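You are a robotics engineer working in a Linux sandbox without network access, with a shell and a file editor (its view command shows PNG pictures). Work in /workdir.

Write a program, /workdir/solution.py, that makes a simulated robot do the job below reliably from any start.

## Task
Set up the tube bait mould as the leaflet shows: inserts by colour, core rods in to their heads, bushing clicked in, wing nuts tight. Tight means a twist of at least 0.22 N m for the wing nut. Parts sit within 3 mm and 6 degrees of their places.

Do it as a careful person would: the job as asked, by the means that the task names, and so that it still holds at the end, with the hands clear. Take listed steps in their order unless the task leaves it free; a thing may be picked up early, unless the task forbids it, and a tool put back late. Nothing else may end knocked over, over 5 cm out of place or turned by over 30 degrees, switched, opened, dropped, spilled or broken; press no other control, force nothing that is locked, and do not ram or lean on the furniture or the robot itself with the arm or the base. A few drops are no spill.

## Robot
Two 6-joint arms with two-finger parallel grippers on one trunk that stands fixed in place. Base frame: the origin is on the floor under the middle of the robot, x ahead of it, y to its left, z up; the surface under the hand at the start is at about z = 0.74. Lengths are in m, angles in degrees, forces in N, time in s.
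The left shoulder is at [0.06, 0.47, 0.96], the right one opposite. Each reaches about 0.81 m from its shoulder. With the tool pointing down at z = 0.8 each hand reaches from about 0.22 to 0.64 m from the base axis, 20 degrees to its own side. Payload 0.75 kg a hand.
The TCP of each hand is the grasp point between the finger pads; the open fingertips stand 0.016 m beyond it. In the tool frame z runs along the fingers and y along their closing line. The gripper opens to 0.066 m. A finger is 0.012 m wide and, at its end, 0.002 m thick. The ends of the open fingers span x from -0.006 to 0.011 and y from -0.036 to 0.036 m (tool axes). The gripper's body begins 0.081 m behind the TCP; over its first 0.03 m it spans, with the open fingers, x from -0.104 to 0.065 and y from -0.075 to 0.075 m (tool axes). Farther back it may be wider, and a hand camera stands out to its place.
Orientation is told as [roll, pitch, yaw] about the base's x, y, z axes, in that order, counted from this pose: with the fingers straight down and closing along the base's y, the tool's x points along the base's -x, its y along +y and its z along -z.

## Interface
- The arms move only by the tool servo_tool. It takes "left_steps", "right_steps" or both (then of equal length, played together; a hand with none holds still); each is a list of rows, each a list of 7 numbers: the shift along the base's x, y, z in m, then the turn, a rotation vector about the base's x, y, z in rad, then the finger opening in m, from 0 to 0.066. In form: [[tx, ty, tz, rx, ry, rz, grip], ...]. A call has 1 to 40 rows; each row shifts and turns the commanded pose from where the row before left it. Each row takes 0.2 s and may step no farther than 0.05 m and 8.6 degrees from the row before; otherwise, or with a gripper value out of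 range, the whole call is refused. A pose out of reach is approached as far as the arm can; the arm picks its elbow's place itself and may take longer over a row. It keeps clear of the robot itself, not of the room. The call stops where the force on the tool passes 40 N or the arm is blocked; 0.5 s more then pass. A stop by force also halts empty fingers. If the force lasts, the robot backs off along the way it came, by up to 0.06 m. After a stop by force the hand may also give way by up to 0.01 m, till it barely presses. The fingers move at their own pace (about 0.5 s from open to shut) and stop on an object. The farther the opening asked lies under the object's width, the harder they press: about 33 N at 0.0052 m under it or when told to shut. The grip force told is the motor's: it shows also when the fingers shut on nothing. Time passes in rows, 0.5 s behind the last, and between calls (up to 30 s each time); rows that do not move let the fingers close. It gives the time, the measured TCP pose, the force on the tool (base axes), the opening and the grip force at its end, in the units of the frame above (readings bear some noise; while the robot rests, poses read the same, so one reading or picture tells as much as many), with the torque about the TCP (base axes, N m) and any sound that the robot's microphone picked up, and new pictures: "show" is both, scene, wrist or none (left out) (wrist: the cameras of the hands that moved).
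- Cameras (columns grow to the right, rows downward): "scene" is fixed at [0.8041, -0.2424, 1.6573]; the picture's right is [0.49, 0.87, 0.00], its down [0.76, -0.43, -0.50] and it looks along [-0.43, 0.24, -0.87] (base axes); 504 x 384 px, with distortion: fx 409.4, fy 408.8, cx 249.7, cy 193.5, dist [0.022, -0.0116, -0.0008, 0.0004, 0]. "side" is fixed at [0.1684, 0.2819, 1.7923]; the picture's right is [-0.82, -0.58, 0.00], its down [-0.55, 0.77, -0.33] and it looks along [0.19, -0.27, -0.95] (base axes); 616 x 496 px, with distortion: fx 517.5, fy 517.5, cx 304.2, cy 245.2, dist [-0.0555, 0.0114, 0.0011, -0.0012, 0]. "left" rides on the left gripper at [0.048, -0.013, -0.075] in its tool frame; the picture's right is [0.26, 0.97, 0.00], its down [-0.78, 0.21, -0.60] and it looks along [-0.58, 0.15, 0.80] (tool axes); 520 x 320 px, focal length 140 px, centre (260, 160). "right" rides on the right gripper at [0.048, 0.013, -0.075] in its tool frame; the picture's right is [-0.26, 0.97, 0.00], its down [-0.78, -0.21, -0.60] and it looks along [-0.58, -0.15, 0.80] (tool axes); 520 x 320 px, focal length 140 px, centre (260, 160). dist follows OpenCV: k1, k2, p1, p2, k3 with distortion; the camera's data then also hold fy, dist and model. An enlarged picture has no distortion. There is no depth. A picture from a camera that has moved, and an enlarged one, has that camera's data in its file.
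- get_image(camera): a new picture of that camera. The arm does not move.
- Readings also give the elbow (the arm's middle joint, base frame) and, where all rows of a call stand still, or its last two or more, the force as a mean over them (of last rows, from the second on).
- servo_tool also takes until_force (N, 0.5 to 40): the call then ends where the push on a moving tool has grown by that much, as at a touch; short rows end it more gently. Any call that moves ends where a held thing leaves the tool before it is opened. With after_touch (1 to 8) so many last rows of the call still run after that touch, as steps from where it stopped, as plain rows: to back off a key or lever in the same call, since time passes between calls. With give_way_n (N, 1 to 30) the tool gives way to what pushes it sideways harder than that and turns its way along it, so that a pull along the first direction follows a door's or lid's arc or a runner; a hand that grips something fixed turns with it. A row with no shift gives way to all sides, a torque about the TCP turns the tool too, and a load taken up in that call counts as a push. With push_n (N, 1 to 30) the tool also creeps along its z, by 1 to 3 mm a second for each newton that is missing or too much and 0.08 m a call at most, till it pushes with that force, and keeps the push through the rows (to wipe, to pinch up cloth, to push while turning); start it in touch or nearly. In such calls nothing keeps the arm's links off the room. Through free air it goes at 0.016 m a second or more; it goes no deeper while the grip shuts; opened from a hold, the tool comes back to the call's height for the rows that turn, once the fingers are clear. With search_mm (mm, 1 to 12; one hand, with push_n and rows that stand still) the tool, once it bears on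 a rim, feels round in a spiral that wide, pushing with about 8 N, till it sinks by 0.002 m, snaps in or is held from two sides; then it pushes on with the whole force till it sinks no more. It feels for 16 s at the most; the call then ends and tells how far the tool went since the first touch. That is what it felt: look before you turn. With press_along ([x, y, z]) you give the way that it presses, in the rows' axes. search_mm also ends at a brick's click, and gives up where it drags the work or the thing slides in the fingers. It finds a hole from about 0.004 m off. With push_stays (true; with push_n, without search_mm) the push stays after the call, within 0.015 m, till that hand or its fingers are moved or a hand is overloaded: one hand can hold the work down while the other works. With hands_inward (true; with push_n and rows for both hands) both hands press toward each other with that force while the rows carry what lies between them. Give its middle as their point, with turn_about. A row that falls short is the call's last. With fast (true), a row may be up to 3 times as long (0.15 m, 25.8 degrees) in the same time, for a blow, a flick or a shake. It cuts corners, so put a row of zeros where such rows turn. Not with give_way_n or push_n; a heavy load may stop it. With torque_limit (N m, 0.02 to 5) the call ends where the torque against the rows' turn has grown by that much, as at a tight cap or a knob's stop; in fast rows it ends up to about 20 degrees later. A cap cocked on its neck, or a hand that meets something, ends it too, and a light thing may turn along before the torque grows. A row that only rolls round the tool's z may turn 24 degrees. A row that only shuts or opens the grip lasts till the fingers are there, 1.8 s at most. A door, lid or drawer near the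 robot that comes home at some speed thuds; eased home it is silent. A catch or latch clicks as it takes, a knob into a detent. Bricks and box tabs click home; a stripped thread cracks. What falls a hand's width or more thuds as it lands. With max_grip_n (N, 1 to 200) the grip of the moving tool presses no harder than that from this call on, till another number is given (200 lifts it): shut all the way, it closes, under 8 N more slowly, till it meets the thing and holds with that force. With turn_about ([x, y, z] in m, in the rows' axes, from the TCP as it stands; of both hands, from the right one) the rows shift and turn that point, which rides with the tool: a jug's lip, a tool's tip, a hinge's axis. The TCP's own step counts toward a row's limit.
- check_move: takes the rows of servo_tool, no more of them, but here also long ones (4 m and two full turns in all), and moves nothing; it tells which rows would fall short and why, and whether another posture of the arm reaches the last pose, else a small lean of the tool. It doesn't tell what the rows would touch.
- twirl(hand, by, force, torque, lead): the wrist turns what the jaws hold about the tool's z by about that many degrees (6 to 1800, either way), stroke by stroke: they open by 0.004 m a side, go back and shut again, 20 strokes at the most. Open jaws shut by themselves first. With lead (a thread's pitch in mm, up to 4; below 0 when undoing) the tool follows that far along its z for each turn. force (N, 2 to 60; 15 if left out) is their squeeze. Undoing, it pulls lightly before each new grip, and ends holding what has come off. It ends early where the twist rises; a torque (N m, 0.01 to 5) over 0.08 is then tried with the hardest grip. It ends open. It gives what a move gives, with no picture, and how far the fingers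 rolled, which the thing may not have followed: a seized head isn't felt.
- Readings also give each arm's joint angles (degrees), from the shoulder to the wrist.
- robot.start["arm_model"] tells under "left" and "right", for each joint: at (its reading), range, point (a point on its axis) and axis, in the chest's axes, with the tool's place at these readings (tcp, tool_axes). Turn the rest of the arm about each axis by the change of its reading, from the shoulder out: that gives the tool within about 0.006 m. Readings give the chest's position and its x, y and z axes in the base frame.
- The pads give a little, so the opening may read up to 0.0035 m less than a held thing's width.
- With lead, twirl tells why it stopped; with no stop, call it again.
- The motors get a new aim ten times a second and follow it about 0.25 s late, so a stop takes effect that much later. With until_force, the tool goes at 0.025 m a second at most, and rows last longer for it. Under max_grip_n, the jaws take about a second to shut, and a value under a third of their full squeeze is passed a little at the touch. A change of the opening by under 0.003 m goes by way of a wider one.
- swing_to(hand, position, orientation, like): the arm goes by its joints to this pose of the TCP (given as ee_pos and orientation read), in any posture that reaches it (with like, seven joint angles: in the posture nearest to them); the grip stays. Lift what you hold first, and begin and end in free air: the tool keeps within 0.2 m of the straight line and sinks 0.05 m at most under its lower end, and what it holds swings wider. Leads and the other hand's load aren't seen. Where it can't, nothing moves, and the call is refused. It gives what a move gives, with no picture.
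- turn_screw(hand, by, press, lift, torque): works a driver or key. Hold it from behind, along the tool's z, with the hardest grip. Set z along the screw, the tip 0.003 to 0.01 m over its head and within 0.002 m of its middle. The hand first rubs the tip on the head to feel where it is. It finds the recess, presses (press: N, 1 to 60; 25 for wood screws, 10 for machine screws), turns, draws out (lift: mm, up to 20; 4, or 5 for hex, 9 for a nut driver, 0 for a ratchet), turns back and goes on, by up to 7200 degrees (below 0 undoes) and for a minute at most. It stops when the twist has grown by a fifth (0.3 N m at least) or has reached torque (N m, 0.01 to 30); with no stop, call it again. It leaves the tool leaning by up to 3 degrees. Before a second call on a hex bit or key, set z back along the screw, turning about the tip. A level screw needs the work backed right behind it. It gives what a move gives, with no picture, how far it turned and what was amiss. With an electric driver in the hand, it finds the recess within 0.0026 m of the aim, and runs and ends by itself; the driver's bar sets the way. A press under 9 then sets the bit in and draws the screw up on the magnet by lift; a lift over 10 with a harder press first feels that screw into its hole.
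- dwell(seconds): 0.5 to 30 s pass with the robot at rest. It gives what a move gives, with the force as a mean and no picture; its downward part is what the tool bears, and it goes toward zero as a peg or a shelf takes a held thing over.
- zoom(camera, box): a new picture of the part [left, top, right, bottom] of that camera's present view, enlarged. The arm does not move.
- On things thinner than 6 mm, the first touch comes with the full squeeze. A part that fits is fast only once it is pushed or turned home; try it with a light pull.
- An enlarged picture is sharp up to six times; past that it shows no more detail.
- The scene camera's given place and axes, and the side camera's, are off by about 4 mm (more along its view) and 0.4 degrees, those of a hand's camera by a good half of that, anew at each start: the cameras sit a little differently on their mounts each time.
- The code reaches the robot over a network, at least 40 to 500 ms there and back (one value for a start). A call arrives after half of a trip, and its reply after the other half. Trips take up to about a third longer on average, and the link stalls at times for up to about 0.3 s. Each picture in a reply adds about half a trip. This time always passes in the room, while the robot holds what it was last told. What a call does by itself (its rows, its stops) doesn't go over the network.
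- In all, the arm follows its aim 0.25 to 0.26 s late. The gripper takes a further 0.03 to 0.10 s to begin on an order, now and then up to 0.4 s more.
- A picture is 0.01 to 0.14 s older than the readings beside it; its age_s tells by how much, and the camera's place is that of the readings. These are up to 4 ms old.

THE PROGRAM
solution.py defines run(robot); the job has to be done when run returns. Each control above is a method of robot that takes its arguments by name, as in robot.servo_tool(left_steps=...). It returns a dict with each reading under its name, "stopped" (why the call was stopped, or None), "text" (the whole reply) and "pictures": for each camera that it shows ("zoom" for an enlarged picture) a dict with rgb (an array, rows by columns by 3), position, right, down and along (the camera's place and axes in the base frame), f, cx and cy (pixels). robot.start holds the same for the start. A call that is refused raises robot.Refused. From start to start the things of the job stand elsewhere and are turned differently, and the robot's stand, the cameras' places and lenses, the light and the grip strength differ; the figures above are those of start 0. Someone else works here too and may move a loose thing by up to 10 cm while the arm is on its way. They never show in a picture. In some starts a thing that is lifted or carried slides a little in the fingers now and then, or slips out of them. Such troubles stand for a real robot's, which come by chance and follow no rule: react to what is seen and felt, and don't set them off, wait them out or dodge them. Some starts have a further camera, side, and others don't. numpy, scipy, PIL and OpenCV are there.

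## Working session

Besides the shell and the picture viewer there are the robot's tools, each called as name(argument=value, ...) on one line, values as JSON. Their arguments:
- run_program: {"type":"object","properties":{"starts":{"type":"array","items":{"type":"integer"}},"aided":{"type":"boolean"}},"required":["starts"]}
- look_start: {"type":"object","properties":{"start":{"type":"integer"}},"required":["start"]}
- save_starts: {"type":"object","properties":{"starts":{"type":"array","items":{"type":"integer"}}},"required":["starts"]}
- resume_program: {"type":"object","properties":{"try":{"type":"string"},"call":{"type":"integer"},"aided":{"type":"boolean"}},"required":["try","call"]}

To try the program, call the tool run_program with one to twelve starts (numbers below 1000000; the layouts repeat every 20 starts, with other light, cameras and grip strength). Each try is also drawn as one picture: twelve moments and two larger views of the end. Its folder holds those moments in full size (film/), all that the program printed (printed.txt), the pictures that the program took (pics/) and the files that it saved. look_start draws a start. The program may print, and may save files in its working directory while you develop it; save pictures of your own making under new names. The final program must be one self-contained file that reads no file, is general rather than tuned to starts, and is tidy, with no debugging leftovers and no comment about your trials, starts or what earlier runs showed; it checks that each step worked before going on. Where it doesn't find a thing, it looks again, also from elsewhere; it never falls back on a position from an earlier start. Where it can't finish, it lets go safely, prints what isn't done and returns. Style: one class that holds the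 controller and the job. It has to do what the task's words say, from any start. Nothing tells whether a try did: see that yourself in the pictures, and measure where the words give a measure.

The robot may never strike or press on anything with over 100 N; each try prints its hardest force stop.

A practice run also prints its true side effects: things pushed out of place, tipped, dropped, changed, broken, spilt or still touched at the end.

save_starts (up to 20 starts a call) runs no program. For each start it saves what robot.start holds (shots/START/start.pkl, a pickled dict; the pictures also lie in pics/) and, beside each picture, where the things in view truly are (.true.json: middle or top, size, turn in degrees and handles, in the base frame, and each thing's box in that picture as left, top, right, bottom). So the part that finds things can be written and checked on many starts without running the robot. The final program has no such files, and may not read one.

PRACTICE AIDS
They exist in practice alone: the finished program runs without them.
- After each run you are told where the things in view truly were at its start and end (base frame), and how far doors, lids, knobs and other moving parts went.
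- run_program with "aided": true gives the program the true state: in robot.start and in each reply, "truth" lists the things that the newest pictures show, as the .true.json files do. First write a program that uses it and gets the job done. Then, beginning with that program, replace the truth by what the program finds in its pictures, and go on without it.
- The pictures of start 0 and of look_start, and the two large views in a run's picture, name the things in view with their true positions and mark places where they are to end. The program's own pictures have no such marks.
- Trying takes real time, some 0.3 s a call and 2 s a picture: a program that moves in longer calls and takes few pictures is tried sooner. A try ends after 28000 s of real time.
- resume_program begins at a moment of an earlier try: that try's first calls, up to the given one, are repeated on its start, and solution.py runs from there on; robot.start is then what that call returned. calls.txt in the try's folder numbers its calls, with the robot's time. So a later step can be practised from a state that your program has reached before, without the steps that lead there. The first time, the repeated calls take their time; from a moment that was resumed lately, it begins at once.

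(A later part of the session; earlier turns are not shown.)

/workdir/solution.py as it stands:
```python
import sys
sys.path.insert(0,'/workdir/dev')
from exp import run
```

```bash
cd /workdir && cat dev/exp.py; cat dev/ed.py; cat dev/off.py
```

```text
"""Runs the program with logging, overlays and checkpoints."""
from harness import *
import core
def instrument(J,R):
    p=R.p; truth={}; os.makedirs('o',exist_ok=True)
    def pic(tag,shots,model,pose):
        try: Image.fromarray(np.hstack([overlay(s,[(model,pose)],crop=200,dot=12) for s in shots])).save(f'o/{R.n:04d}_{tag}.jpg',quality=88)
        except Exception as e: p('pic failed',e)
    def wrap(name,after=None,before=None):
        f=getattr(J,name)
        def g(*a,**k):
            b=before(*a,**k) if before else None
            r=f(*a,**k)
            if after: after(r,b,*a,**k)
            return r
        setattr(J,name,g)
    shots=[]; last={}
    def looked(r,b,*a,**k): shots.append(r); del shots[:-4]; last['look']=r
    wrap('look',looked); mine=[]
    def looked_at(r,b,*a,**k): mine.append(r); del mine[:-2]
    wrap('look_at',looked_at)
    for nm in('match','agree','fit'):
        def mk(nm,f):
            def g(*a,**k):
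                r=f(*a,**k); last[nm]=r; last.setdefault(nm+'s',[]).append(r); del last[nm+'s'][:-40]; return r
            return g
        setattr(core,nm,mk(nm,getattr(core,nm)))
    def short(k): return k.name.split()[-1]
    def desc(T): return f'cam {np.arcsin(-T[2,0])/DEG:.0f} yaw {heading(-T[:3,0])/DEG:.0f} tilt {np.arcsin(T[2,1])/DEG:.0f}'
    def ex0(t): last['agrees']=[]; return t.pose.copy(),t.score
    def ex(r,b,t):
        A=last['agrees']; best=min(A,key=lambda f:abs(f.score-t.score))
        p('examine',short(t.kind),r,f'{b[1]:.2f}>{A[0].score:.2f}>{t.score:.2f} n{len(A)}',mm(middle_of(t)),'moved',mm(middle_of(t)-carry(b[0],t.kind.shape.middle)),'z',t.pose[:3,2].round(2),'tint',np.round(t.tint,2))
        pic('ex_'+short(t.kind),mine,t.kind.shape,t.pose if r else best.pose)
    wrap('examine',ex,ex0)
    def sm(r,b,arm,c):
        f=last['match']
        if r is None or r.surprise>2.5*MM or f.score<.6: p('   mould',arm.name,None if r is None else mm(r.surprise),f'{f.score:.2f}',f.count,mm(J.mould.pose[:3,3]),round(heading(J.mould.pose[:3,0])/DEG,2))
        if r is None: Image.fromarray(overlay(last['look'],[(J.landmark.shape,J.mould.pose)],k=1,dot=8)).save(f'o/{R.n:04d}_mould.jpg')
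    wrap('see_mould',sm)
    wrap('calibrate',lambda r,b,arm:p('calibrated',arm.name,r,(J.errors[arm.slot][:6]/DEG).round(1),mm(J.mould.pose[:3,3])))
    def sl0(arm): last['fits']=[]; return arm.load.held.copy()
    def sl(r,b,arm):
        p('   load',[round(f.score,2) for f in last['fits']],tw(difference(arm.load.held,b)),'w',mm(arm.width)); pic('load_'+short(arm.load.kind),mine[-1:],arm.load.kind.shape,arm.load.pose)
    wrap('see_load',sl,sl0)
    def pk0(t,m): p('PICK',short(t.kind),m.arm.name,mm(middle_of(t)),desc(t.pose@m.hold))
    wrap('pick',None,pk0)
    def st(r,b,arm,pose,tol,tries=3):
        if last.get('match') is not last.get('shown') and not arm.load and last['match'].count<400: last['shown']=f=last['match']; p('   match',f'{f.score:.2f}',tw(f.twist))
        if r>tol*1.5: p('   settle left',mm(difference(pose,J.tool(arm))[:3]),'calls',R.n-b)
    wrap('settle',st,lambda *a:R.n)
    wrap('lay_down',None,lambda arm,place:p('LAY',arm.name,mm(place[:3,3]),desc(place@inverse(arm.load.held))))
    wrap('seat',None,lambda arm,s,t:p('SEAT',arm.name,desc(J.mould.pose@s.seat@t@inverse(arm.load.held))))
    sink=J.sink
    def sink2(arm,goal):
        f=J.follow; o=[mm(J.tool(arm)[:3,3]-goal[:3,3]).tolist()]
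        def f2(a,poses,free=True): f(a,poses,free); o.append((len(poses),*mm(J.tool(arm)[:3,3]-goal[:3,3]).tolist()))
        J.follow=f2
        try: sink(arm,goal)
        finally: J.follow=f; p('   sink',*o)
    J.sink=sink2
    wrap('press_home',lambda r,b,s:p('   pressed',J.sounds),lambda s:p('PRESS',short(s.kind)))
    wrap('misfit',lambda r,b,s:p('   misfit',tw(r)))
    def sw(r,b,arm,s): p('   wings',round(heading(s.thing.pose[:3,0])/DEG%180),mm(carry(inverse(J.mould.pose),s.thing.pose[:3,3])),round(max(f.score for f in last['fits'][-12:]),2)); pic('wings',shots[-1:],s.kind.shape,s.thing.pose)
    wrap('see_wings',sw)
    wrap('roll',lambda r,b,arm,start,angles,**k:p('   roll',round(angles[-1]/DEG),round(r[0]/DEG),'q6',round(arm.q[5]/DEG),'tq',round(J.twist(arm),2),(r[1] or'')[:40]) if angles[-1]>0 else None)
    wrap('recover',None,lambda:p('RECOVER'))
    wrap('overlook',lambda r,b,c,f:p('overlook',r[0].name,r[1].sum(),'of',len(c),'cpu',round(time.process_time())))
    wrap('review',lambda r,b,S:p('REVIEW',[int(s.done) for s in S],[round(f.score,2) for f in last['fits'][-len(S):]],[float(mm(norm(f.twist[:3]))) for f in last['fits'][-len(S):]]))
    def save():
        for k in J.kinds.values(): k.shape.templates.clear()
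        for a in J.arms: a.view.maps={}
        pickle.dump({k:v for k,v in vars(J).items() if k!='robot' and not callable(v)},open(f'ck_{R.n}.pkl','wb')); p('CHECKPOINT',R.last['clock'],'cpu',round(time.process_time()),time.strftime('%H:%M:%S'))
    wrap('take_stock',lambda r,b:(p('mat',mm(J.mat).tolist()),save()))
    wrap('advance',lambda r,b,s:(p('DONE',J.steps.index(s) if 0 else [x is s for x in J.steps].index(True),short(s.kind)),save()) if s.done else None)
    core.print=lambda *a:(p('PRINT',*a),print(*a))
def restore(J,f):
    d=pickle.load(open(f,'rb')); K=J.kinds
    for k in('kinds','fingers','hand','rough_hand'): d.pop(k)
    fresh=J.steps; vars(J).update(d); J.landmark=K[J.landmark.name]
    for t in J.things+J.steps: t.kind=K[t.kind.name]
    for s,n in zip(J.steps,fresh):
        for k,v in vars(n).items(): vars(s).setdefault(k,v)
def run(robot):
    cfg=json.load(open('/workdir/dev/cfg.json')); n0=0; ck=None
    if robot.start['clock']>0: ck=cfg[str(start_number())]; n0=int(ck.rsplit('_',1)[1][:-4])
    R=Proxy(robot,n0)
    if ck:
        R.start=pickle.load(open(os.path.dirname(ck)+'/start.pkl','rb'))
    pickle.dump(R.start,open('start.pkl','wb'))
    J=MouldSetter(R)
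    if ck: restore(J,ck); J.take(robot.start)
    instrument(J,R)
    if ck:
        for nm in('get_bearings','take_stock'):
            def mk(nm,f): setattr(J,nm,lambda:setattr(J,nm,f))
            mk(nm,getattr(J,nm))
    skip=cfg.get('skip',{}).get(str(start_number()),[]); complete,review=J.complete,J.review
    def complete2(steps):
        for s in steps:
            if s.kind.name in skip: continue
            try: complete([s])
            except LookupError as e:
                R.p('GAVE UP STEP',repr(e),traceback.format_exc() if type(e) is not LookupError else '')
                if not cfg.get('go_on'): raise
                J.insist(J.stand_down,patience=4); s.done=True
    def review2(steps):
        steps=[s for s in steps if s.done and s.thing.local is not None]
        if steps: review(steps)
    J.complete,J.review=complete2,review2
    try: J.run()
    except BaseException: R.p(traceback.format_exc()); raise
    R.p('END',R.last['clock'],'cpu',round(time.process_time()),time.strftime('%H:%M:%S'))
def sub(f,a,b,n=1):
    f='/workdir/src/'+f; s=open(f).read(); assert s.count(a)>=1,(f,a); open(f,'w').write(s.replace(a,b) if n==0 else s.replace(a,b,n))
def between(f,a,b,new):
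    f='/workdir/src/'+f; s=open(f).read(); i=s.index(a); j=s.index(b,i) if b else len(s); open(f,'w').write(s[:i]+new+s[j:])
"""Offline access to a run: state at the nearest checkpoint and shots at any call."""
from harness import *
import exp
class Run:
    def __init__(s,d):
        s.d=d if d.startswith('/') else '/workdir/runs/'+d; s.L=load_calls(s.d); s.cks=sorted(int(f.rsplit('_',1)[1][:-4]) for f in glob.glob(s.d+'/ck_*.pkl'))
        s.pics=sorted(glob.glob(s.d+'/pics/*zoom.png'),key=lambda f:int(os.path.basename(f).split('_')[0])); s.z=[n for n,c in enumerate(s.L) if c[0]=='zoom']
        s.J=MouldSetter(Record(start=s.L[0][2]))
    def state(s,n):
        k=[c for c in s.cks if c<=n] or s.cks[:1]; exp.restore(s.J,f'{s.d}/ck_{k[-1]}.pkl'); return s.J
    def shot(s,n,subject=None):
        J=s.J; c=s.L[n]; assert c[0]=='zoom',c[0]; m=n
        while 'left_ee_pos' not in s.L[m][2]: m-=1
        J.take(s.L[m][2]); arm=J.arms[HANDS.index(c[1]['camera'])]; arm.fix=frame()
        sh=make_shot(dict(c[2]['pictures']['zoom'],rgb=np.array(Image.open(s.pics[s.z.index(n)]).convert('RGB'))))
        arm.q=solve(arm,sh.pose@inverse(arm.camera)); s.arm=arm
        return J.aim_shot(arm,sh,subject)
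```

```bash
cd /workdir && echo '{}' > dev/cfg.json && cp solution.py dev/stub.py && python dev/lint.py | grep -v "unused local" | head -30; free -m; df -h . | tail -1; du -sh runs
```

```text
               total        used        free      shared  buff/cache   available
Mem:            3987         372        3498          13         346        3615
Swap:              0           0           0
/dev/vda        252G  4.2G   78G   6% /
2.6G	runs
Traceback (most recent call last):
  File "/workdir/dev/lint.py", line 2, in <module>
    src=open('_built.py').read(); T=symtable.symtable(src,'b','exec'); G={s.get_name() for s in T.get_symbols() if s.is_assigned() or s.is_imported() or s.is_namespace()}
        ~~~~^^^^^^^^^^^^^
FileNotFoundError: [Errno 2] No such file or directory: '_built.py'
```

run_program(starts=[104,108,101,106,117,110,113,116])

```text
start 104: the program ran to its end; ended at 1351 s after 689 calls; force stops 0; side effects: none; picture: runs/031_start104/film.png
truly, at the start (base frame, m): guide pin middle [0.6, 0.143, 0.766], turned 63.0 degrees; guide pin middle [0.64, 0.296, 0.746], turned 91.0 degrees; red skirt insert middle [0.415, -0.23, 0.759], turned -90.0 degrees; core rod middle [0.525, -0.14, 0.765], turned -90.0 degrees; gold skirt insert middle [0.396, -0.282, 0.759], turned 87.0 degrees; core rod middle [0.525, -0.178, 0.765], turned -90.0 degrees; green skirt insert middle [0.349, -0.131, 0.759], turned 19.0 degrees; core rod middle [0.525, -0.216, 0.765], turned -90.0 degrees; blue skirt insert middle [0.321, -0.253, 0.759], turned 30.0 degrees; core rod middle [0.525, -0.254, 0.765], turned -90.0 degrees; purple skirt insert middle [0.301, -0.163, 0.759], turned 153.0 degrees; core rod middle [0.525, -0.292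, 0.765], turned -90.0 degrees; tube mould lid middle [0.535, 0.34, 0.784], turned -90.0 degrees; clamp washer middle [0.41, 0.275, 0.761], turned -90.0 degrees; clamp washer middle [0.41, 0.325, 0.761], turned -90.0 degrees; sprue bushing middle [0.378, -0.036, 0.762], turned -87.0 degrees
truly, at the end (base frame, m): guide pin middle [0.6, 0.143, 0.766], turned 63.0 degrees; guide pin middle [0.64, 0.296, 0.746], turned 91.0 degrees; red skirt insert middle [0.415, -0.23, 0.759], turned -90.0 degrees; core rod middle [0.525, -0.14, 0.765], turned -90.0 degrees; gold skirt insert middle [0.396, -0.282, 0.759], turned 87.0 degrees; core rod middle [0.525, -0.178, 0.765], turned -90.0 degrees; green skirt insert middle [0.349, -0.131, 0.759], turned 19.0 degrees; core rod middle [0.525, -0.216, 0.765], turned -90.0 degrees; blue skirt insert middle [0.321, -0.253, 0.759], turned 30.0 degrees; core rod middle [0.525, -0.254, 0.765], turned -90.0 degrees; purple skirt insert middle [0.301, -0.163, 0.759], turned 153.0 degrees; core rod middle [0.525, -0.292, 0.765], turned -90.0 degrees; tube mould lid middle [0.535, 0.34, 0.784], turned -90.0 degrees; clamp washer middle [0.41, 0.275, 0.761], turned -90.0 degrees; clamp washer middle [0.41, 0.325, 0.761], turned -90.0 degrees; sprue bushing middle [0.378, -0.036, 0.762], turned -87.0 degrees
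Trying again: no place to look from.
Giving up: no guide pin was found.
Not done: guide pin, guide pin, insert, insert, insert, insert, insert, core rod, core rod, core rod, core rod, core rod, lid, bushing, washer, washer, wing nut, wing nut.

start 108: the program ran to its end; ended at 2076 s after 1226 calls; force stops 0; side effects: none; picture: runs/031_start108/film.png
truly, at the start (base frame, m): guide pin middle [0.528, 0.064, 0.766], turned 111.0 degrees; guide pin middle [0.442, 0.394, 0.766], turned 61.0 degrees; red skirt insert middle [0.365, -0.28, 0.759], turned -90.0 degrees; core rod middle [0.475, -0.191, 0.765], turned -90.0 degrees; gold skirt insert middle [0.341, -0.371, 0.759], turned -173.0 degrees; core rod middle [0.475, -0.229, 0.765], turned -90.0 degrees; green skirt insert middle [0.377, -0.208, 0.759], turned 148.0 degrees; core rod middle [0.475, -0.267, 0.765], turned -90.0 degrees; blue skirt insert middle [0.297, -0.308, 0.759], turned 90.0 degrees; core rod middle [0.475, -0.305, 0.765], turned -90.0 degrees; purple skirt insert middle [0.313, -0.227, 0.759], turned -90.0 degrees; core rod middle [0.475, -0.343, 0.765], turned -90.0 degrees; tube mould lid middle [0.554, 0.286, 0.772], turned -4.0 degrees; clamp washer middle [0.36, 0.225, 0.761], turned -90.0 degrees; clamp washer middle [0.36, 0.275, 0.761], turned -90.0 degrees; sprue bushing middle [0.282, -0.165, 0.762], turned -36.0 degrees
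truly, at the end (base frame, m): guide pin middle [0.395, -0.084, 0.778], turned 55.0 degrees; guide pin middle [0.469, 0.084, 0.778], turned 144.0 degrees; red skirt insert middle [0.407, 0.057, 0.775], turned -91.0 degrees; core rod middle [0.408, 0.056, 0.777], turned -92.0 degrees; gold skirt insert middle [0.406, 0.029, 0.775], turned -91.0 degrees; core rod middle [0.408, 0.029, 0.777], turned -92.0 degrees; green skirt insert middle [0.405, 0.001, 0.775], turned -92.0 degrees; core rod middle [0.407, 0.001, 0.777], turned -92.0 degrees; blue skirt insert middle [0.404, -0.028, 0.775], turned -92.0 degrees; core rod middle [0.406, -0.027, 0.777], turned -92.0 degrees; purple skirt insert middle [0.404, -0.055, 0.775], turned -92.0 degrees; core rod middle [0.405, -0.055, 0.777], turned -92.0 degrees; tube mould lid middle [0.432, 0.0, 0.798], turned -92.0 degrees; clamp washer middle [0.43, -0.085, 0.792], turned -38.0 degrees; clamp washer middle [0.435, 0.085, 0.792], turned -101.0 degrees; sprue bushing middle [0.466, -0.001, 0.79], turned 66.0 degrees
Trying again: no place to look from.
Trying again: the left arm stopped: out of reach.
Trying again: the wing nut is stuck.
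The mould is set up.

start 101: the program ran to its end; ended at 959 s after 432 calls; force stops 0; side effects: none; picture: runs/031_start101/film.png
truly, at the start (base frame, m): guide pin middle [0.537, -0.005, 0.766], turned -33.0 degrees; guide pin middle [0.312, 0.342, 0.766], turned -63.0 degrees; red skirt insert middle [0.379, -0.276, 0.759], turned -136.0 degrees; core rod middle [0.475, -0.19, 0.765], turned -90.0 degrees; gold skirt insert middle [0.394, -0.371, 0.759], turned -54.0 degrees; core rod middle [0.475, -0.228, 0.765], turned -90.0 degrees; green skirt insert middle [0.276, -0.179, 0.759], turned -46.0 degrees; core rod middle [0.475, -0.266, 0.765], turned -90.0 degrees; blue skirt insert middle [0.31, -0.307, 0.759], turned 110.0 degrees; core rod middle [0.475, -0.304, 0.765], turned -90.0 degrees; purple skirt insert middle [0.354, -0.225, 0.759], turned 144.0 degrees; core rod middle [0.475, -0.342, 0.765], turned -90.0 degrees; tube mould lid middle [0.485, 0.29, 0.784], turned -90.0 degrees; clamp washer middle [0.36, 0.225, 0.761], turned -90.0 degrees; clamp washer middle [0.36, 0.275, 0.761], turned -90.0 degrees; sprue bushing middle [0.425, -0.132, 0.762], turned -101.0 degrees
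truly, at the end (base frame, m): guide pin middle [0.537, -0.005, 0.766], turned -33.0 degrees; guide pin middle [0.312, 0.342, 0.766], turned -63.0 degrees; red skirt insert middle [0.379, -0.276, 0.759], turned -136.0 degrees; core rod middle [0.475, -0.19, 0.765], turned -90.0 degrees; gold skirt insert middle [0.394, -0.371, 0.759], turned -54.0 degrees; core rod middle [0.475, -0.228, 0.765], turned -90.0 degrees; green skirt insert middle [0.276, -0.179, 0.759], turned -46.0 degrees; core rod middle [0.475, -0.266, 0.765], turned -90.0 degrees; blue skirt insert middle [0.31, -0.307, 0.759], turned 110.0 degrees; core rod middle [0.475, -0.304, 0.765], turned -90.0 degrees; purple skirt insert middle [0.354, -0.225, 0.759], turned 144.0 degrees; core rod middle [0.475, -0.342, 0.765], turned -90.0 degrees; tube mould lid middle [0.485, 0.29, 0.784], turned -90.0 degrees; clamp washer middle [0.36, 0.225, 0.761], turned -90.0 degrees; clamp washer middle [0.36, 0.275, 0.761], turned -90.0 degrees; sprue bushing middle [0.425, -0.132, 0.762], turned -101.0 degrees
Trying again: no way to take the guide pin.
Trying again: no place to look from.
Trying again: no place to look from.
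Trying again: no place to look from.
Trying again: no place to look from.
Trying again: no place to look from.
Trying again: no way to take the guide pin.
Trying again: no way to take the guide pin.
Trying again: no place to look from.
Trying again: no place to look from.
Trying again: no way to take the guide pin.
Trying again: no place to look from.
Giving up: too much went wrong.
Not done: guide pin, guide pin, insert, insert, insert, insert, insert, core rod, core rod, core rod, core rod, core rod, lid, bushing, washer, washer, wing nut, wing nut.

start 106: the program ran to its end; ended at 2491 s after 1386 calls; force stops 2, the hardest at 40 N; side effects: none; picture: runs/031_start106/film.png
truly, at the start (base frame, m): guide pin middle [0.348, 0.151, 0.766], turned 38.0 degrees; guide pin middle [0.654, -0.034, 0.766], turned 123.0 degrees; red skirt insert middle [0.465, -0.28, 0.759], turned -90.0 degrees; core rod middle [0.575, -0.19, 0.765], turned -90.0 degrees; gold skirt insert middle [0.445, -0.424, 0.75], turned 77.0 degrees; core rod middle [0.575, -0.228, 0.765], turned -90.0 degrees; green skirt insert middle [0.347, -0.208, 0.759], turned -34.0 degrees; core rod middle [0.575, -0.266, 0.765], turned -90.0 degrees; blue skirt insert middle [0.396, -0.343, 0.759], turned 148.0 degrees; core rod middle [0.575, -0.304, 0.765], turned -90.0 degrees; purple skirt insert middle [0.394, -0.254, 0.759], turned 12.0 degrees; core rod middle [0.575, -0.342, 0.765], turned -90.0 degrees; tube mould lid middle [0.585, 0.29, 0.784], turned -90.0 degrees; clamp washer middle [0.46, 0.225, 0.761], turned -90.0 degrees; clamp washer middle [0.46, 0.275, 0.761], turned -90.0 degrees; sprue bushing middle [0.503, -0.161, 0.762], turned -71.0 degrees
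truly, at the end (base frame, m): guide pin middle [0.556, 0.08, 0.778], turned 171.0 degrees; guide pin middle [0.489, -0.091, 0.778], turned -168.0 degrees; red skirt insert middle [0.495, 0.051, 0.775], turned 91.0 degrees; core rod middle [0.496, 0.05, 0.777], turned -89.0 degrees; gold skirt insert middle [0.495, 0.022, 0.775], turned 91.0 degrees; core rod middle [0.497, 0.022, 0.777], turned -89.0 degrees; green skirt insert middle [0.496, -0.006, 0.775], turned 91.0 degrees; core rod middle [0.498, -0.006, 0.777], turned -89.0 degrees; blue skirt insert middle [0.496, -0.034, 0.775], turned -89.0 degrees; core rod middle [0.498, -0.034, 0.777], turned -89.0 degrees; purple skirt insert middle [0.497, -0.061, 0.775], turned 91.0 degrees; core rod middle [0.499, -0.062, 0.777], turned -89.0 degrees; tube mould lid middle [0.522, -0.006, 0.798], turned -89.0 degrees; clamp washer middle [0.524, -0.09, 0.792], turned -155.0 degrees; clamp washer middle [0.521, 0.08, 0.792], turned -34.0 degrees; sprue bushing middle [0.556, -0.005, 0.79], turned -41.0 degrees
Trying again: the left arm stopped: stopped in row 21 (left hand): the arm was blocked (hand on something outside); the commanded pose is now the measured one.
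Trying again: the guide pin is stuck.
Trying again: the guide pin is stuck.
Trying again: the insert has swung in the fingers.
Trying again: the mould is not seen where it was.
Trying again: the mould is not seen where it was.
Trying again: the mould is not seen where it was.
Trying again: the left arm stopped: stopped in row 6 (left hand): the force on the tool passed its limit at 40 N (the readings are from after the stop); the commanded pose is now the measured one.
Trying again: the mould is not seen where it was.
Trying again: the mould is not seen where it was.
Trying again: the mould is not seen where it was.
Trying again: the left arm stopped: stopped in row 6 (left hand): the force on the tool passed its limit at 40 N (the readings are from after the stop); the commanded pose is now the measured one.
Trying again: the mould is not seen where it was.
Trying again: the mould is not seen where it was.
Trying again: the left arm stopped: out of reach.
Trying again: the wing nut is stuck.
The mould is set up.

start 117: the program ran to its end; ended at 2463 s after 1171 calls; force stops 0; side effects: none; picture: runs/031_start117/film.png
truly, at the start (base frame, m): guide pin middle [0.549, -0.043, 0.766], turned -130.0 degrees; guide pin middle [0.543, -0.115, 0.766], turned 62.0 degrees; red skirt insert middle [0.375, -0.266, 0.759], turned 163.0 degrees; core rod middle [0.475, -0.19, 0.765], turned -90.0 degrees; gold skirt insert middle [0.368, -0.41, 0.754], turned 15.0 degrees; core rod middle [0.475, -0.228, 0.765], turned -90.0 degrees; green skirt insert middle [0.403, -0.218, 0.759], turned 46.0 degrees; core rod middle [0.475, -0.266, 0.765], turned -90.0 degrees; blue skirt insert middle [0.269, -0.32, 0.759], turned 167.0 degrees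; core rod middle [0.475, -0.304, 0.765], turned -90.0 degrees; purple skirt insert middle [0.305, -0.239, 0.759], turned -148.0 degrees; core rod middle [0.475, -0.342, 0.765], turned -90.0 degrees; tube mould lid middle [0.485, 0.29, 0.784], turned -90.0 degrees; clamp washer middle [0.36, 0.225, 0.761], turned -90.0 degrees; clamp washer middle [0.36, 0.275, 0.761], turned -90.0 degrees; sprue bushing middle [0.437, -0.137, 0.762], turned 55.0 degrees
truly, at the end (base frame, m): guide pin middle [0.469, 0.085, 0.778], turned -80.0 degrees; guide pin middle [0.396, -0.084, 0.778], turned 122.0 degrees; red skirt insert middle [0.407, 0.057, 0.775], turned 89.0 degrees; core rod middle [0.409, 0.057, 0.777], turned -91.0 degrees; core rod middle [0.408, 0.029, 0.777], turned -91.0 degrees; green skirt insert middle [0.406, 0.001, 0.775], turned 89.0 degrees; core rod middle [0.408, 0.001, 0.777], turned -91.0 degrees; blue skirt insert middle [0.405, -0.027, 0.775], turned -91.0 degrees; core rod middle [0.407, -0.027, 0.777], turned -91.0 degrees; purple skirt insert middle [0.405, -0.055, 0.775], turned 89.0 degrees; core rod middle [0.407, -0.055, 0.777], turned -91.0 degrees; tube mould lid middle [0.432, 0.0, 0.798], turned -91.0 degrees; clamp washer middle [0.431, -0.085, 0.792], turned -36.0 degrees; clamp washer middle [0.435, 0.085, 0.792], turned -80.0 degrees; sprue bushing middle [0.466, -0.001, 0.79], turned -34.0 degrees; wing nut middle [0.434, 0.086, 0.805], turned 60.0 degrees
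Trying again: the mould was not found.
Trying again: the left arm stopped: out of reach.
Trying again: the wing nut is stuck.
The mould is set up.

start 110: the program ran to its end; ended at 2061 s after 1124 calls; force stops 0; side effects: none; picture: runs/031_start110/film.png
truly, at the start (base frame, m): guide pin middle [0.301, -0.007, 0.766], turned 33.0 degrees; guide pin middle [0.525, -0.117, 0.766], turned -19.0 degrees; red skirt insert middle [0.365, -0.28, 0.759], turned -90.0 degrees; core rod middle [0.476, -0.19, 0.765], turned -90.0 degrees; gold skirt insert middle [0.337, -0.418, 0.748], turned 38.0 degrees; core rod middle [0.476, -0.228, 0.765], turned -90.0 degrees; green skirt insert middle [0.302, -0.223, 0.759], turned -82.0 degrees; core rod middle [0.476, -0.266, 0.765], turned -90.0 degrees; blue skirt insert middle [0.281, -0.321, 0.759], turned 10.0 degrees; core rod middle [0.476, -0.304, 0.765], turned -90.0 degrees; purple skirt insert middle [0.3, -0.264, 0.759], turned -134.0 degrees; core rod middle [0.476, -0.342, 0.765], turned -90.0 degrees; tube mould lid middle [0.485, 0.29, 0.784], turned -90.0 degrees; clamp washer middle [0.36, 0.225, 0.761], turned -90.0 degrees; clamp washer middle [0.36, 0.275, 0.761], turned -90.0 degrees; sprue bushing middle [0.336, -0.122, 0.762], turned -172.0 degrees
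truly, at the end (base frame, m): guide pin middle [0.47, 0.087, 0.778], turned 78.0 degrees; guide pin middle [0.398, -0.082, 0.778], turned 77.0 degrees; red skirt insert middle [0.408, 0.058, 0.775], turned 89.0 degrees; core rod middle [0.41, 0.058, 0.777], turned -91.0 degrees; gold skirt insert middle [0.408, 0.03, 0.775], turned -91.0 degrees; core rod middle [0.409, 0.03, 0.777], turned -91.0 degrees; green skirt insert middle [0.407, 0.002, 0.775], turned 89.0 degrees; core rod middle [0.409, 0.002, 0.777], turned -91.0 degrees; blue skirt insert middle [0.407, -0.026, 0.775], turned 89.0 degrees; core rod middle [0.409, -0.025, 0.777], turned -91.0 degrees; purple skirt insert middle [0.406, -0.054, 0.775], turned 89.0 degrees; core rod middle [0.408, -0.053, 0.777], turned -91.0 degrees; tube mould lid middle [0.434, 0.002, 0.798], turned -91.0 degrees; clamp washer middle [0.433, -0.083, 0.792], turned -37.0 degrees; clamp washer middle [0.436, 0.087, 0.792], turned -98.0 degrees; sprue bushing middle [0.468, 0.002, 0.79], turned -79.0 degrees
Trying again: the left arm stopped: out of reach.
Trying again: the wing nut is stuck.
The mould is set up.

start 113: the program ran to its end; ended at 2450 s after 1317 calls; force stops 0; side effects: none; picture: runs/031_start113/film.png
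truly, at the start (base frame, m): guide pin middle [0.433, 0.139, 0.766], turned -44.0 degrees; guide pin middle [0.545, -0.092, 0.766], turned 65.0 degrees; red skirt insert middle [0.365, -0.28, 0.759], turned -90.0 degrees; core rod middle [0.475, -0.19, 0.765], turned -90.0 degrees; gold skirt insert middle [0.328, -0.443, 0.748], turned 109.0 degrees; core rod middle [0.475, -0.228, 0.765], turned -90.0 degrees; green skirt insert middle [0.304, -0.184, 0.759], turned 2.0 degrees; core rod middle [0.475, -0.266, 0.765], turned -90.0 degrees; blue skirt insert middle [0.291, -0.389, 0.759], turned -163.0 degrees; core rod middle [0.475, -0.304, 0.765], turned -90.0 degrees; purple skirt insert middle [0.292, -0.257, 0.759], turned 123.0 degrees; core rod middle [0.475, -0.342, 0.765], turned -90.0 degrees; tube mould lid middle [0.485, 0.29, 0.784], turned -90.0 degrees; clamp washer middle [0.36, 0.225, 0.761], turned -90.0 degrees; clamp washer middle [0.36, 0.275, 0.761], turned -90.0 degrees; sprue bushing middle [0.394, -0.136, 0.762], turned 156.0 degrees
truly, at the end (base frame, m): guide pin middle [0.469, 0.083, 0.778], turned -80.0 degrees; guide pin middle [0.395, -0.085, 0.778], turned 100.0 degrees; red skirt insert middle [0.406, 0.056, 0.775], turned 88.0 degrees; core rod middle [0.408, 0.056, 0.777], turned -91.0 degrees; gold skirt insert middle [0.406, 0.028, 0.775], turned -91.0 degrees; core rod middle [0.407, 0.028, 0.777], turned -91.0 degrees; core rod middle [0.407, 0.0, 0.777], turned -91.0 degrees; blue skirt insert middle [0.404, -0.028, 0.775], turned -92.0 degrees; core rod middle [0.406, -0.028, 0.777], turned -91.0 degrees; core rod middle [0.405, -0.056, 0.777], turned -91.0 degrees; tube mould lid middle [0.431, -0.001, 0.798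], turned -91.0 degrees; clamp washer middle [0.429, -0.085, 0.792], turned -39.0 degrees; clamp washer middle [0.434, 0.085, 0.792], turned -99.0 degrees; sprue bushing middle [0.465, -0.002, 0.79], turned 45.0 degrees; wing nut middle [0.434, 0.084, 0.805], turned 72.0 degrees; wing nut middle [0.43, -0.085, 0.805], turned 30.0 degrees
Trying again: the mould was not found.
Trying again: no place to look from.
Trying again: the guide pin left the fingers.
Trying again: the left arm stopped: out of reach.
Trying again: the wing nut is stuck.
Trying again: the fingers do not get round the wing nut.
The mould is set up.

start 116: the program ran to its end; ended at 1541 s after 881 calls; force stops 6, the hardest at 40 N; side effects: tm top is still touched; picture: runs/031_start116/film.png
truly, at the start (base frame, m): guide pin middle [0.59, 0.235, 0.755], turned -46.0 degrees; guide pin middle [0.416, 0.132, 0.766], turned -128.0 degrees; red skirt insert middle [0.397, -0.257, 0.759], turned -120.0 degrees; core rod middle [0.475, -0.19, 0.765], turned -90.0 degrees; gold skirt insert middle [0.391, -0.391, 0.759], turned 165.0 degrees; core rod middle [0.475, -0.228, 0.765], turned -90.0 degrees; green skirt insert middle [0.332, -0.188, 0.759], turned -56.0 degrees; core rod middle [0.475, -0.266, 0.765], turned -90.0 degrees; blue skirt insert middle [0.311, -0.294, 0.759], turned -4.0 degrees; core rod middle [0.475, -0.304, 0.765], turned -90.0 degrees; purple skirt insert middle [0.34, -0.238, 0.759], turned -168.0 degrees; core rod middle [0.475, -0.342, 0.765], turned -90.0 degrees; tube mould lid middle [0.485, 0.29, 0.784], turned -90.0 degrees; clamp washer middle [0.36, 0.225, 0.761], turned -90.0 degrees; clamp washer middle [0.36, 0.275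, 0.761], turned -90.0 degrees; sprue bushing middle [0.274, -0.084, 0.762], turned 3.0 degrees
truly, at the end (base frame, m): guide pin middle [0.47, 0.085, 0.778], turned -167.0 degrees; guide pin middle [0.4, -0.085, 0.778], turned -68.0 degrees; red skirt insert middle [0.408, 0.056, 0.775], turned 89.0 degrees; core rod middle [0.41, 0.056, 0.777], turned -90.0 degrees; gold skirt insert middle [0.408, 0.028, 0.775], turned -90.0 degrees; core rod middle [0.411, 0.029, 0.777], turned -90.0 degrees; green skirt insert middle [0.408, 0.0, 0.775], turned 90.0 degrees; core rod middle [0.41, 0.0, 0.777], turned -90.0 degrees; blue skirt insert middle [0.408, -0.028, 0.775], turned 91.0 degrees; core rod middle [0.41, -0.028, 0.777], turned -90.0 degrees; purple skirt insert middle [0.408, -0.056, 0.775], turned -89.0 degrees; core rod middle [0.41, -0.056, 0.777], turned -89.0 degrees; tube mould lid middle [0.461, 0.064, 0.832], turned -90.0 degrees; clamp washer middle [0.36, 0.225, 0.761], turned -90.0 degrees; clamp washer middle [0.36, 0.275, 0.761], turned -90.0 degrees; sprue bushing middle [0.274, -0.084, 0.762], turned 3.0 degrees
Trying again: no place to look from.
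Trying again: the mould is not seen where it was.
Trying again: the mould is not seen where it was.
Trying again: the mould is not seen where it was.
Trying again: the left arm stopped: stopped in row 6 (left hand): the force on the tool passed its limit at 40 N (the readings are from after the stop); the commanded pose is now the measured one.
Trying again: the mould is not seen where it was.
Trying again: the mould is not seen where it was.
Trying again: the mould is not seen where it was.
Trying again: the left arm stopped: stopped in row 6 (left hand): the force on the tool passed its limit at 40 N (the readings are from after the stop); the commanded pose is now the measured one.
Trying again: the mould is not seen where it was.
Trying again: the left arm stopped: stopped in row 4 (left hand): the force on the tool passed its limit at 40 N (the readings are from after the stop); the commanded pose is now the measured one.
Trying again: the left arm stopped: stopped in row 4 (left hand): the force on the tool passed its limit at 40 N (the readings are from after the stop); the commanded pose is now the measured one.
Trying again: the mould is not seen where it was.
Giving up: too much went wrong.
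Trying again: the mould is not seen where it was.
Trying again: the left arm stopped: stopped in row 6 (left hand): the force on the tool passed its limit at 40 N (the readings are from after the stop); the commanded pose is now the measured one.
Trying again: the mould is not seen where it was.
Trying again: the left arm stopped: stopped in row 4 (left hand): the force on the tool passed its limit at 40 N (the readings are from after the stop); the commanded pose is now the measured one.
Giving up: too much went wrong.
Not done: lid, bushing, washer, washer, wing nut, wing nut.
```

```bash
cd /workdir; for s in 104 108 101 106 117 110 113 116; do echo == $s; tail -1 runs/031_start$s/log.txt; done; cut -c1-170 runs/031_start104/log.txt | head -90
```

```text
== 104
[689] END 1351.1 cpu 263 02:20:41
== 108
[1226] END 2076.4 cpu 348 02:44:41
== 101
[432] END 959.3 cpu 174 02:09:43
== 106
[1386] END 2490.6 cpu 342 02:55:30
== 117
[1171] END 2462.7 cpu 294 02:49:03
== 110
[1124] END 2061.3 cpu 266 02:43:41
== 113
[1317] END 2449.8 cpu 340 02:50:44
== 116
[881] END 1540.6 cpu 303 02:29:26
[4] overlook left 14 of 78 cpu 3
[9]    mould left 44.0 0.79 536 [484.8  53.8 777.2] -0.54
[12]    mould left 15.7 0.72 478 [490.6  56.9 777.3] 0.06
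[18] calibrated left True [-1.   0.6 -0.3  4.9 -1.1 -0.3] [490.5  56.5 776.8]
[21]    mould right 21.0 0.81 578 [486.5  52.8 776.7] -0.59
[24]    mould right 4.9 0.82 451 [488.6  53.6 776.8] -0.27
[30] calibrated right True [-0.1  0.1 -0.5  1.8 -2.  -3.4] [490.   54.6 776.9]
[31] overlook right 13 of 77 cpu 9
[48] overlook right 6 of 64 cpu 19
[58] overlook right 3 of 58 cpu 24
[64] overlook right 11 of 55 cpu 27
[79] overlook right 6 of 44 cpu 38
[89] overlook right 4 of 38 cpu 42
[97] overlook left 10 of 34 cpu 46
[111] overlook left 7 of 24 cpu 56
[122] overlook left 8 of 17 cpu 62
[132] overlook left 6 of 9 cpu 67
[142] overlook left 3 of 3 cpu 72
[152] examine lid True 0.85>0.80>0.80 n1 [538.7 344.8 782.8] moved [ 0.5  0.5 -0.8] z [0.01 0.01 1.  ] tint [-0.01 -0.01]
[157] examine rod True 0.83>0.62>0.76 n2 [ 533.6 -287.1  765.9] moved [-4.4  0.2  9.5] z [ 1.   -0.    0.01] tint [0.05 0.05]
[161] examine rod True 0.83>0.71>0.71 n3 [ 533.5 -249.3  765.2] moved [-0.9  2.9  9.6] z [ 1. -0. -0.] tint [0.05 0.04]
[165] examine rod True 0.83>0.77>0.77 n2 [ 532.8 -211.   765.6] moved [-3.7 -1.4  6. ] z [ 1.   -0.    0.01] tint [0.06 0.05]
[169] examine rod True 0.81>0.75>0.75 n2 [ 532.6 -173.   765.7] moved [-4.7 -4.2 10.5] z [1.   0.   0.01] tint [0.05 0.04]
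[173] examine rod True 0.79>0.76>0.76 n2 [ 532.5 -135.   765.1] moved [-3.8 -2.3  4.2] z [ 1.   -0.    0.01] tint [0.05 0.05]
[178] examine nut True 0.79>0.71>0.71 n4 [569.5 199.9 768.4] moved [-2.5  0.2  2. ] z [ 0.02 -0.    1.  ] tint [0.46 0.5 ]
[182] examine nut True 0.77>0.72>0.72 n2 [413.7 388.3 769.7] moved [ 2.7 -0.1  7.4] z [ 0.   -0.01  1.  ] tint [0.46 0.5 ]
[187] examine insert True 0.86>0.78>0.78 n2 [ 422.3 -225.2  759.6] moved [-2.4  0.2  0.3] z [-0.01 -0.01  1.  ] tint [0.86 0.05]
[191] examine insert True 0.86>0.76>0.76 n2 [ 404.  -277.6  758.9] moved [-1.5 -0.4  0.6] z [-0.01 -0.01  1.  ] tint [0.5  0.53]
[195] examine insert True 0.84>0.69>0.69 n6 [ 355.9 -126.8  758.7] moved [ 0.5 -1.5  2.3] z [ 0. -0.  1.] tint [-0.32  0.38]
[199] examine insert True 0.81>0.74>0.74 n2 [ 328.8 -249.   758.7] moved [-0.5  0.2 -0.1] z [-0.01 -0.01  1.  ] tint [-0.48 -0.38]
[203] examine insert True 0.85>0.47>0.78 n2 [ 308.3 -159.2  758.2] moved [ 1.3 -1.7  2.5] z [ 0.   -0.01  1.  ] tint [ 0.1  -0.49]
[207] examine bushing True 0.79>0.68>0.68 n4 [384.1 -31.5 761.1] moved [-1.9  0.4 -0.9] z [-0.02 -0.01  1.  ] tint [0.5  0.54]
[212] examine pin True 0.75>0.64>0.64 n6 [605.1 148.2 764.6] moved [-0.3  1.2 -0.6] z [-0.01  0.01  1.  ] tint [-0.05  0.05]
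[217] examine pin False 0.68>0.43>0.45 n13 [ 546.8 -189.3  786.1] moved [0. 0. 0.] z [-0.01 -1.    0.01] tint [0.19 0.26]
[221] examine pin False 0.66>0.46>0.56 n11 [667.9 -45.9 749.5] moved [0. 0. 0.] z [-0.04 -1.   -0.01] tint [0.04 0.04]
[225] examine pin False 0.66>0.42>0.48 n11 [671.3  -6.8 742.1] moved [0. 0. 0.] z [-0.05 -1.    0.01] tint [0.04 0.04]
[229] examine pin False 0.65>0.37>0.45 n9 [ 548.2 -154.   783.5] moved [0. 0. 0.] z [-0. -1.  0.] tint [0.19 0.26]
[234] examine pin False 0.65>0.23>0.33 n11 [303.8 409.2 757.3] moved [0. 0. 0.] z [ 0.04 -0.01  1.  ] tint [0.02 0.04]
[238] examine pin False 0.64>0.12>0.28 n7 [712.4  51.3 752.9] moved [0. 0. 0.] z [-0.77 -0.63 -0.  ] tint [0.03 0.03]
[242] examine pin False 0.64>0.45>0.47 n8 [677.1 138.4 755.6] moved [0. 0. 0.] z [-0.3  -0.95 -0.  ] tint [0.01 0.02]
[242] PRINT Trying again: no place to look from.
[242] RECOVER
[244] overlook right 13 of 77 cpu 104
[261] overlook right 6 of 64 cpu 113
[271] overlook right 2 of 58 cpu 117
[276] overlook right 5 of 56 cpu 118
[284] overlook right 12 of 51 cpu 123
[300] overlook right 2 of 39 cpu 135
[305] overlook left 12 of 37 cpu 136
[321] overlook left 5 of 25 cpu 149
[330] overlook left 8 of 20 cpu 152
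[342] overlook left 2 of 12 cpu 162
[348] overlook left 7 of 10 cpu 164
[359] overlook left 3 of 3 cpu 169
[370] examine pin False 0.72>0.00>0.00 n12 [443.2  32.2 747. ] moved [0. 0. 0.] z [-0.01 -1.    0.01] tint [-0. -0.]
[374] examine pin False 0.71>0.36>0.41 n12 [300.1 393.  741. ] moved [0. 0. 0.] z [-0.   -1.    0.01] tint [-0.02  0.04]
[379] examine pin False 0.69>0.34>0.49 n13 [ 544.5 -280.2  750.6] moved [0. 0. 0.] z [-1. -0. -0.] tint [0.02 0.03]
[384] examine pin False 0.68>0.21>0.43 n12 [447.  206.7 761.5] moved [0. 0. 0.] z [-0.   -0.01  1.  ] tint [0.1  0.13]
[390] examine pin False 0.67>0.00>0.00 n13 [443.   -1.7 746.2] moved [0. 0. 0.] z [ 0.01 -1.   -0.02] tint [-0. -0.]
[394] examine pin False 0.65>0.47>0.49 n11 [658.8 -53.4 769.8] moved [0. 0. 0.] z [-0.03 -1.   -0.01] tint [0.04 0.04]
[398] examine pin False 0.65>0.17>0.47 n7 [560.2 447.9 760.5] moved [0. 0. 0.] z [0.01 0.04 1.  ] tint [-0.    0.07]
[403] examine pin False 0.64>0.35>0.50 n13 [ 544.7 -241.8  752.3] moved [0. 0. 0.] z [-1.    0.01 -0.  ] tint [0.01 0.04]
[410] examine pin False 0.63>0.25>0.45 n13 [474.7 159.4 764.3] moved [0. 0. 0.] z [-0.   -0.01  1.  ] tint [-0.05  0.05]
[411] overlook left 14 of 78 cpu 192
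[426] overlook left 7 of 64 cpu 196
[434] overlook left 7 of 57 cpu 197
[443] overlook right 11 of 50 cpu 198
[455] overlook right 6 of 39 cpu 200
[462] overlook right 5 of 33 cpu 201
[469] overlook left 9 of 28 cpu 202
[479] overlook left 3 of 19 cpu 203
[483] overlook left 3 of 16 cpu 204
[488] overlook right 7 of 13 cpu 204
[496] overlook right 5 of 6 cpu 205
[502] overlook right 1 of 1 cpu 206
[508] examine pin False 0.67>0.00>0.29 n12 [299.2 393.7 740.9] moved [0. 0. 0.] z [-0. -1.  0.] tint [-0.01  0.03]
[513] examine pin False 0.67>0.33>0.55 n14 [ 539.6 -213.3  752.2] moved [0. 0. 0.] z [-1.   -0.01 -0.01] tint [0.02 0.06]
[517] examine pin False 0.67>0.38>0.52 n13 [ 544.6 -176.   739. ] moved [0. 0. 0.] z [-1.    0.01 -0.  ] tint [0.02 0.05]
[521] examine pin False 0.67>0.32>0.56 n14 [ 541.9 -253.5  747.3] moved [0. 0. 0.] z [-1.  0.  0.] tint [0.   0.06]
[525] examine pin False 0.66>0.36>0.45 n13 [ 541.1 -136.1  747.9] moved [0. 0. 0.] z [-1.  0. -0.] tint [0.03 0.05]
[530] examine pin False 0.66>0.22>0.27 n11 [430.1 401.3 762.2] moved [0. 0. 0.] z [ 0.01 -0.04  1.  ] tint [-0.08  0.07]
[536] examine pin False 0.66>0.00>0.00 n14 [497.1 108.4 743.2] moved [0. 0. 0.] z [-1. -0. -0.] tint [-0.02 -0.02]
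[542] examine pin False 0.66>0.00>0.00 n14 [448.4  65.  747.7] moved [0. 0. 0.] z [ 0.02 -1.    0.  ] tint [-0. -0.]
[542] pic failed all the input array dimensions except for the concatenation axis must match exactly, but along dimension 0, the array at index 0 has size 200 and the arr
[546] examine pin False 0.61>0.46>0.51 n11 [673.9 137.6 765.3] moved [0. 0. 0.] z [-0.31 -0.95 -0.01] tint [0.01 0.02]
[547] overlook left 14 of 78 cpu 224
[562] overlook left 7 of 64 cpu 229
[570] overlook left 7 of 57 cpu 230
[579] overlook right 10 of 50 cpu 232
[590] overlook right 5 of 40 cpu 234
```

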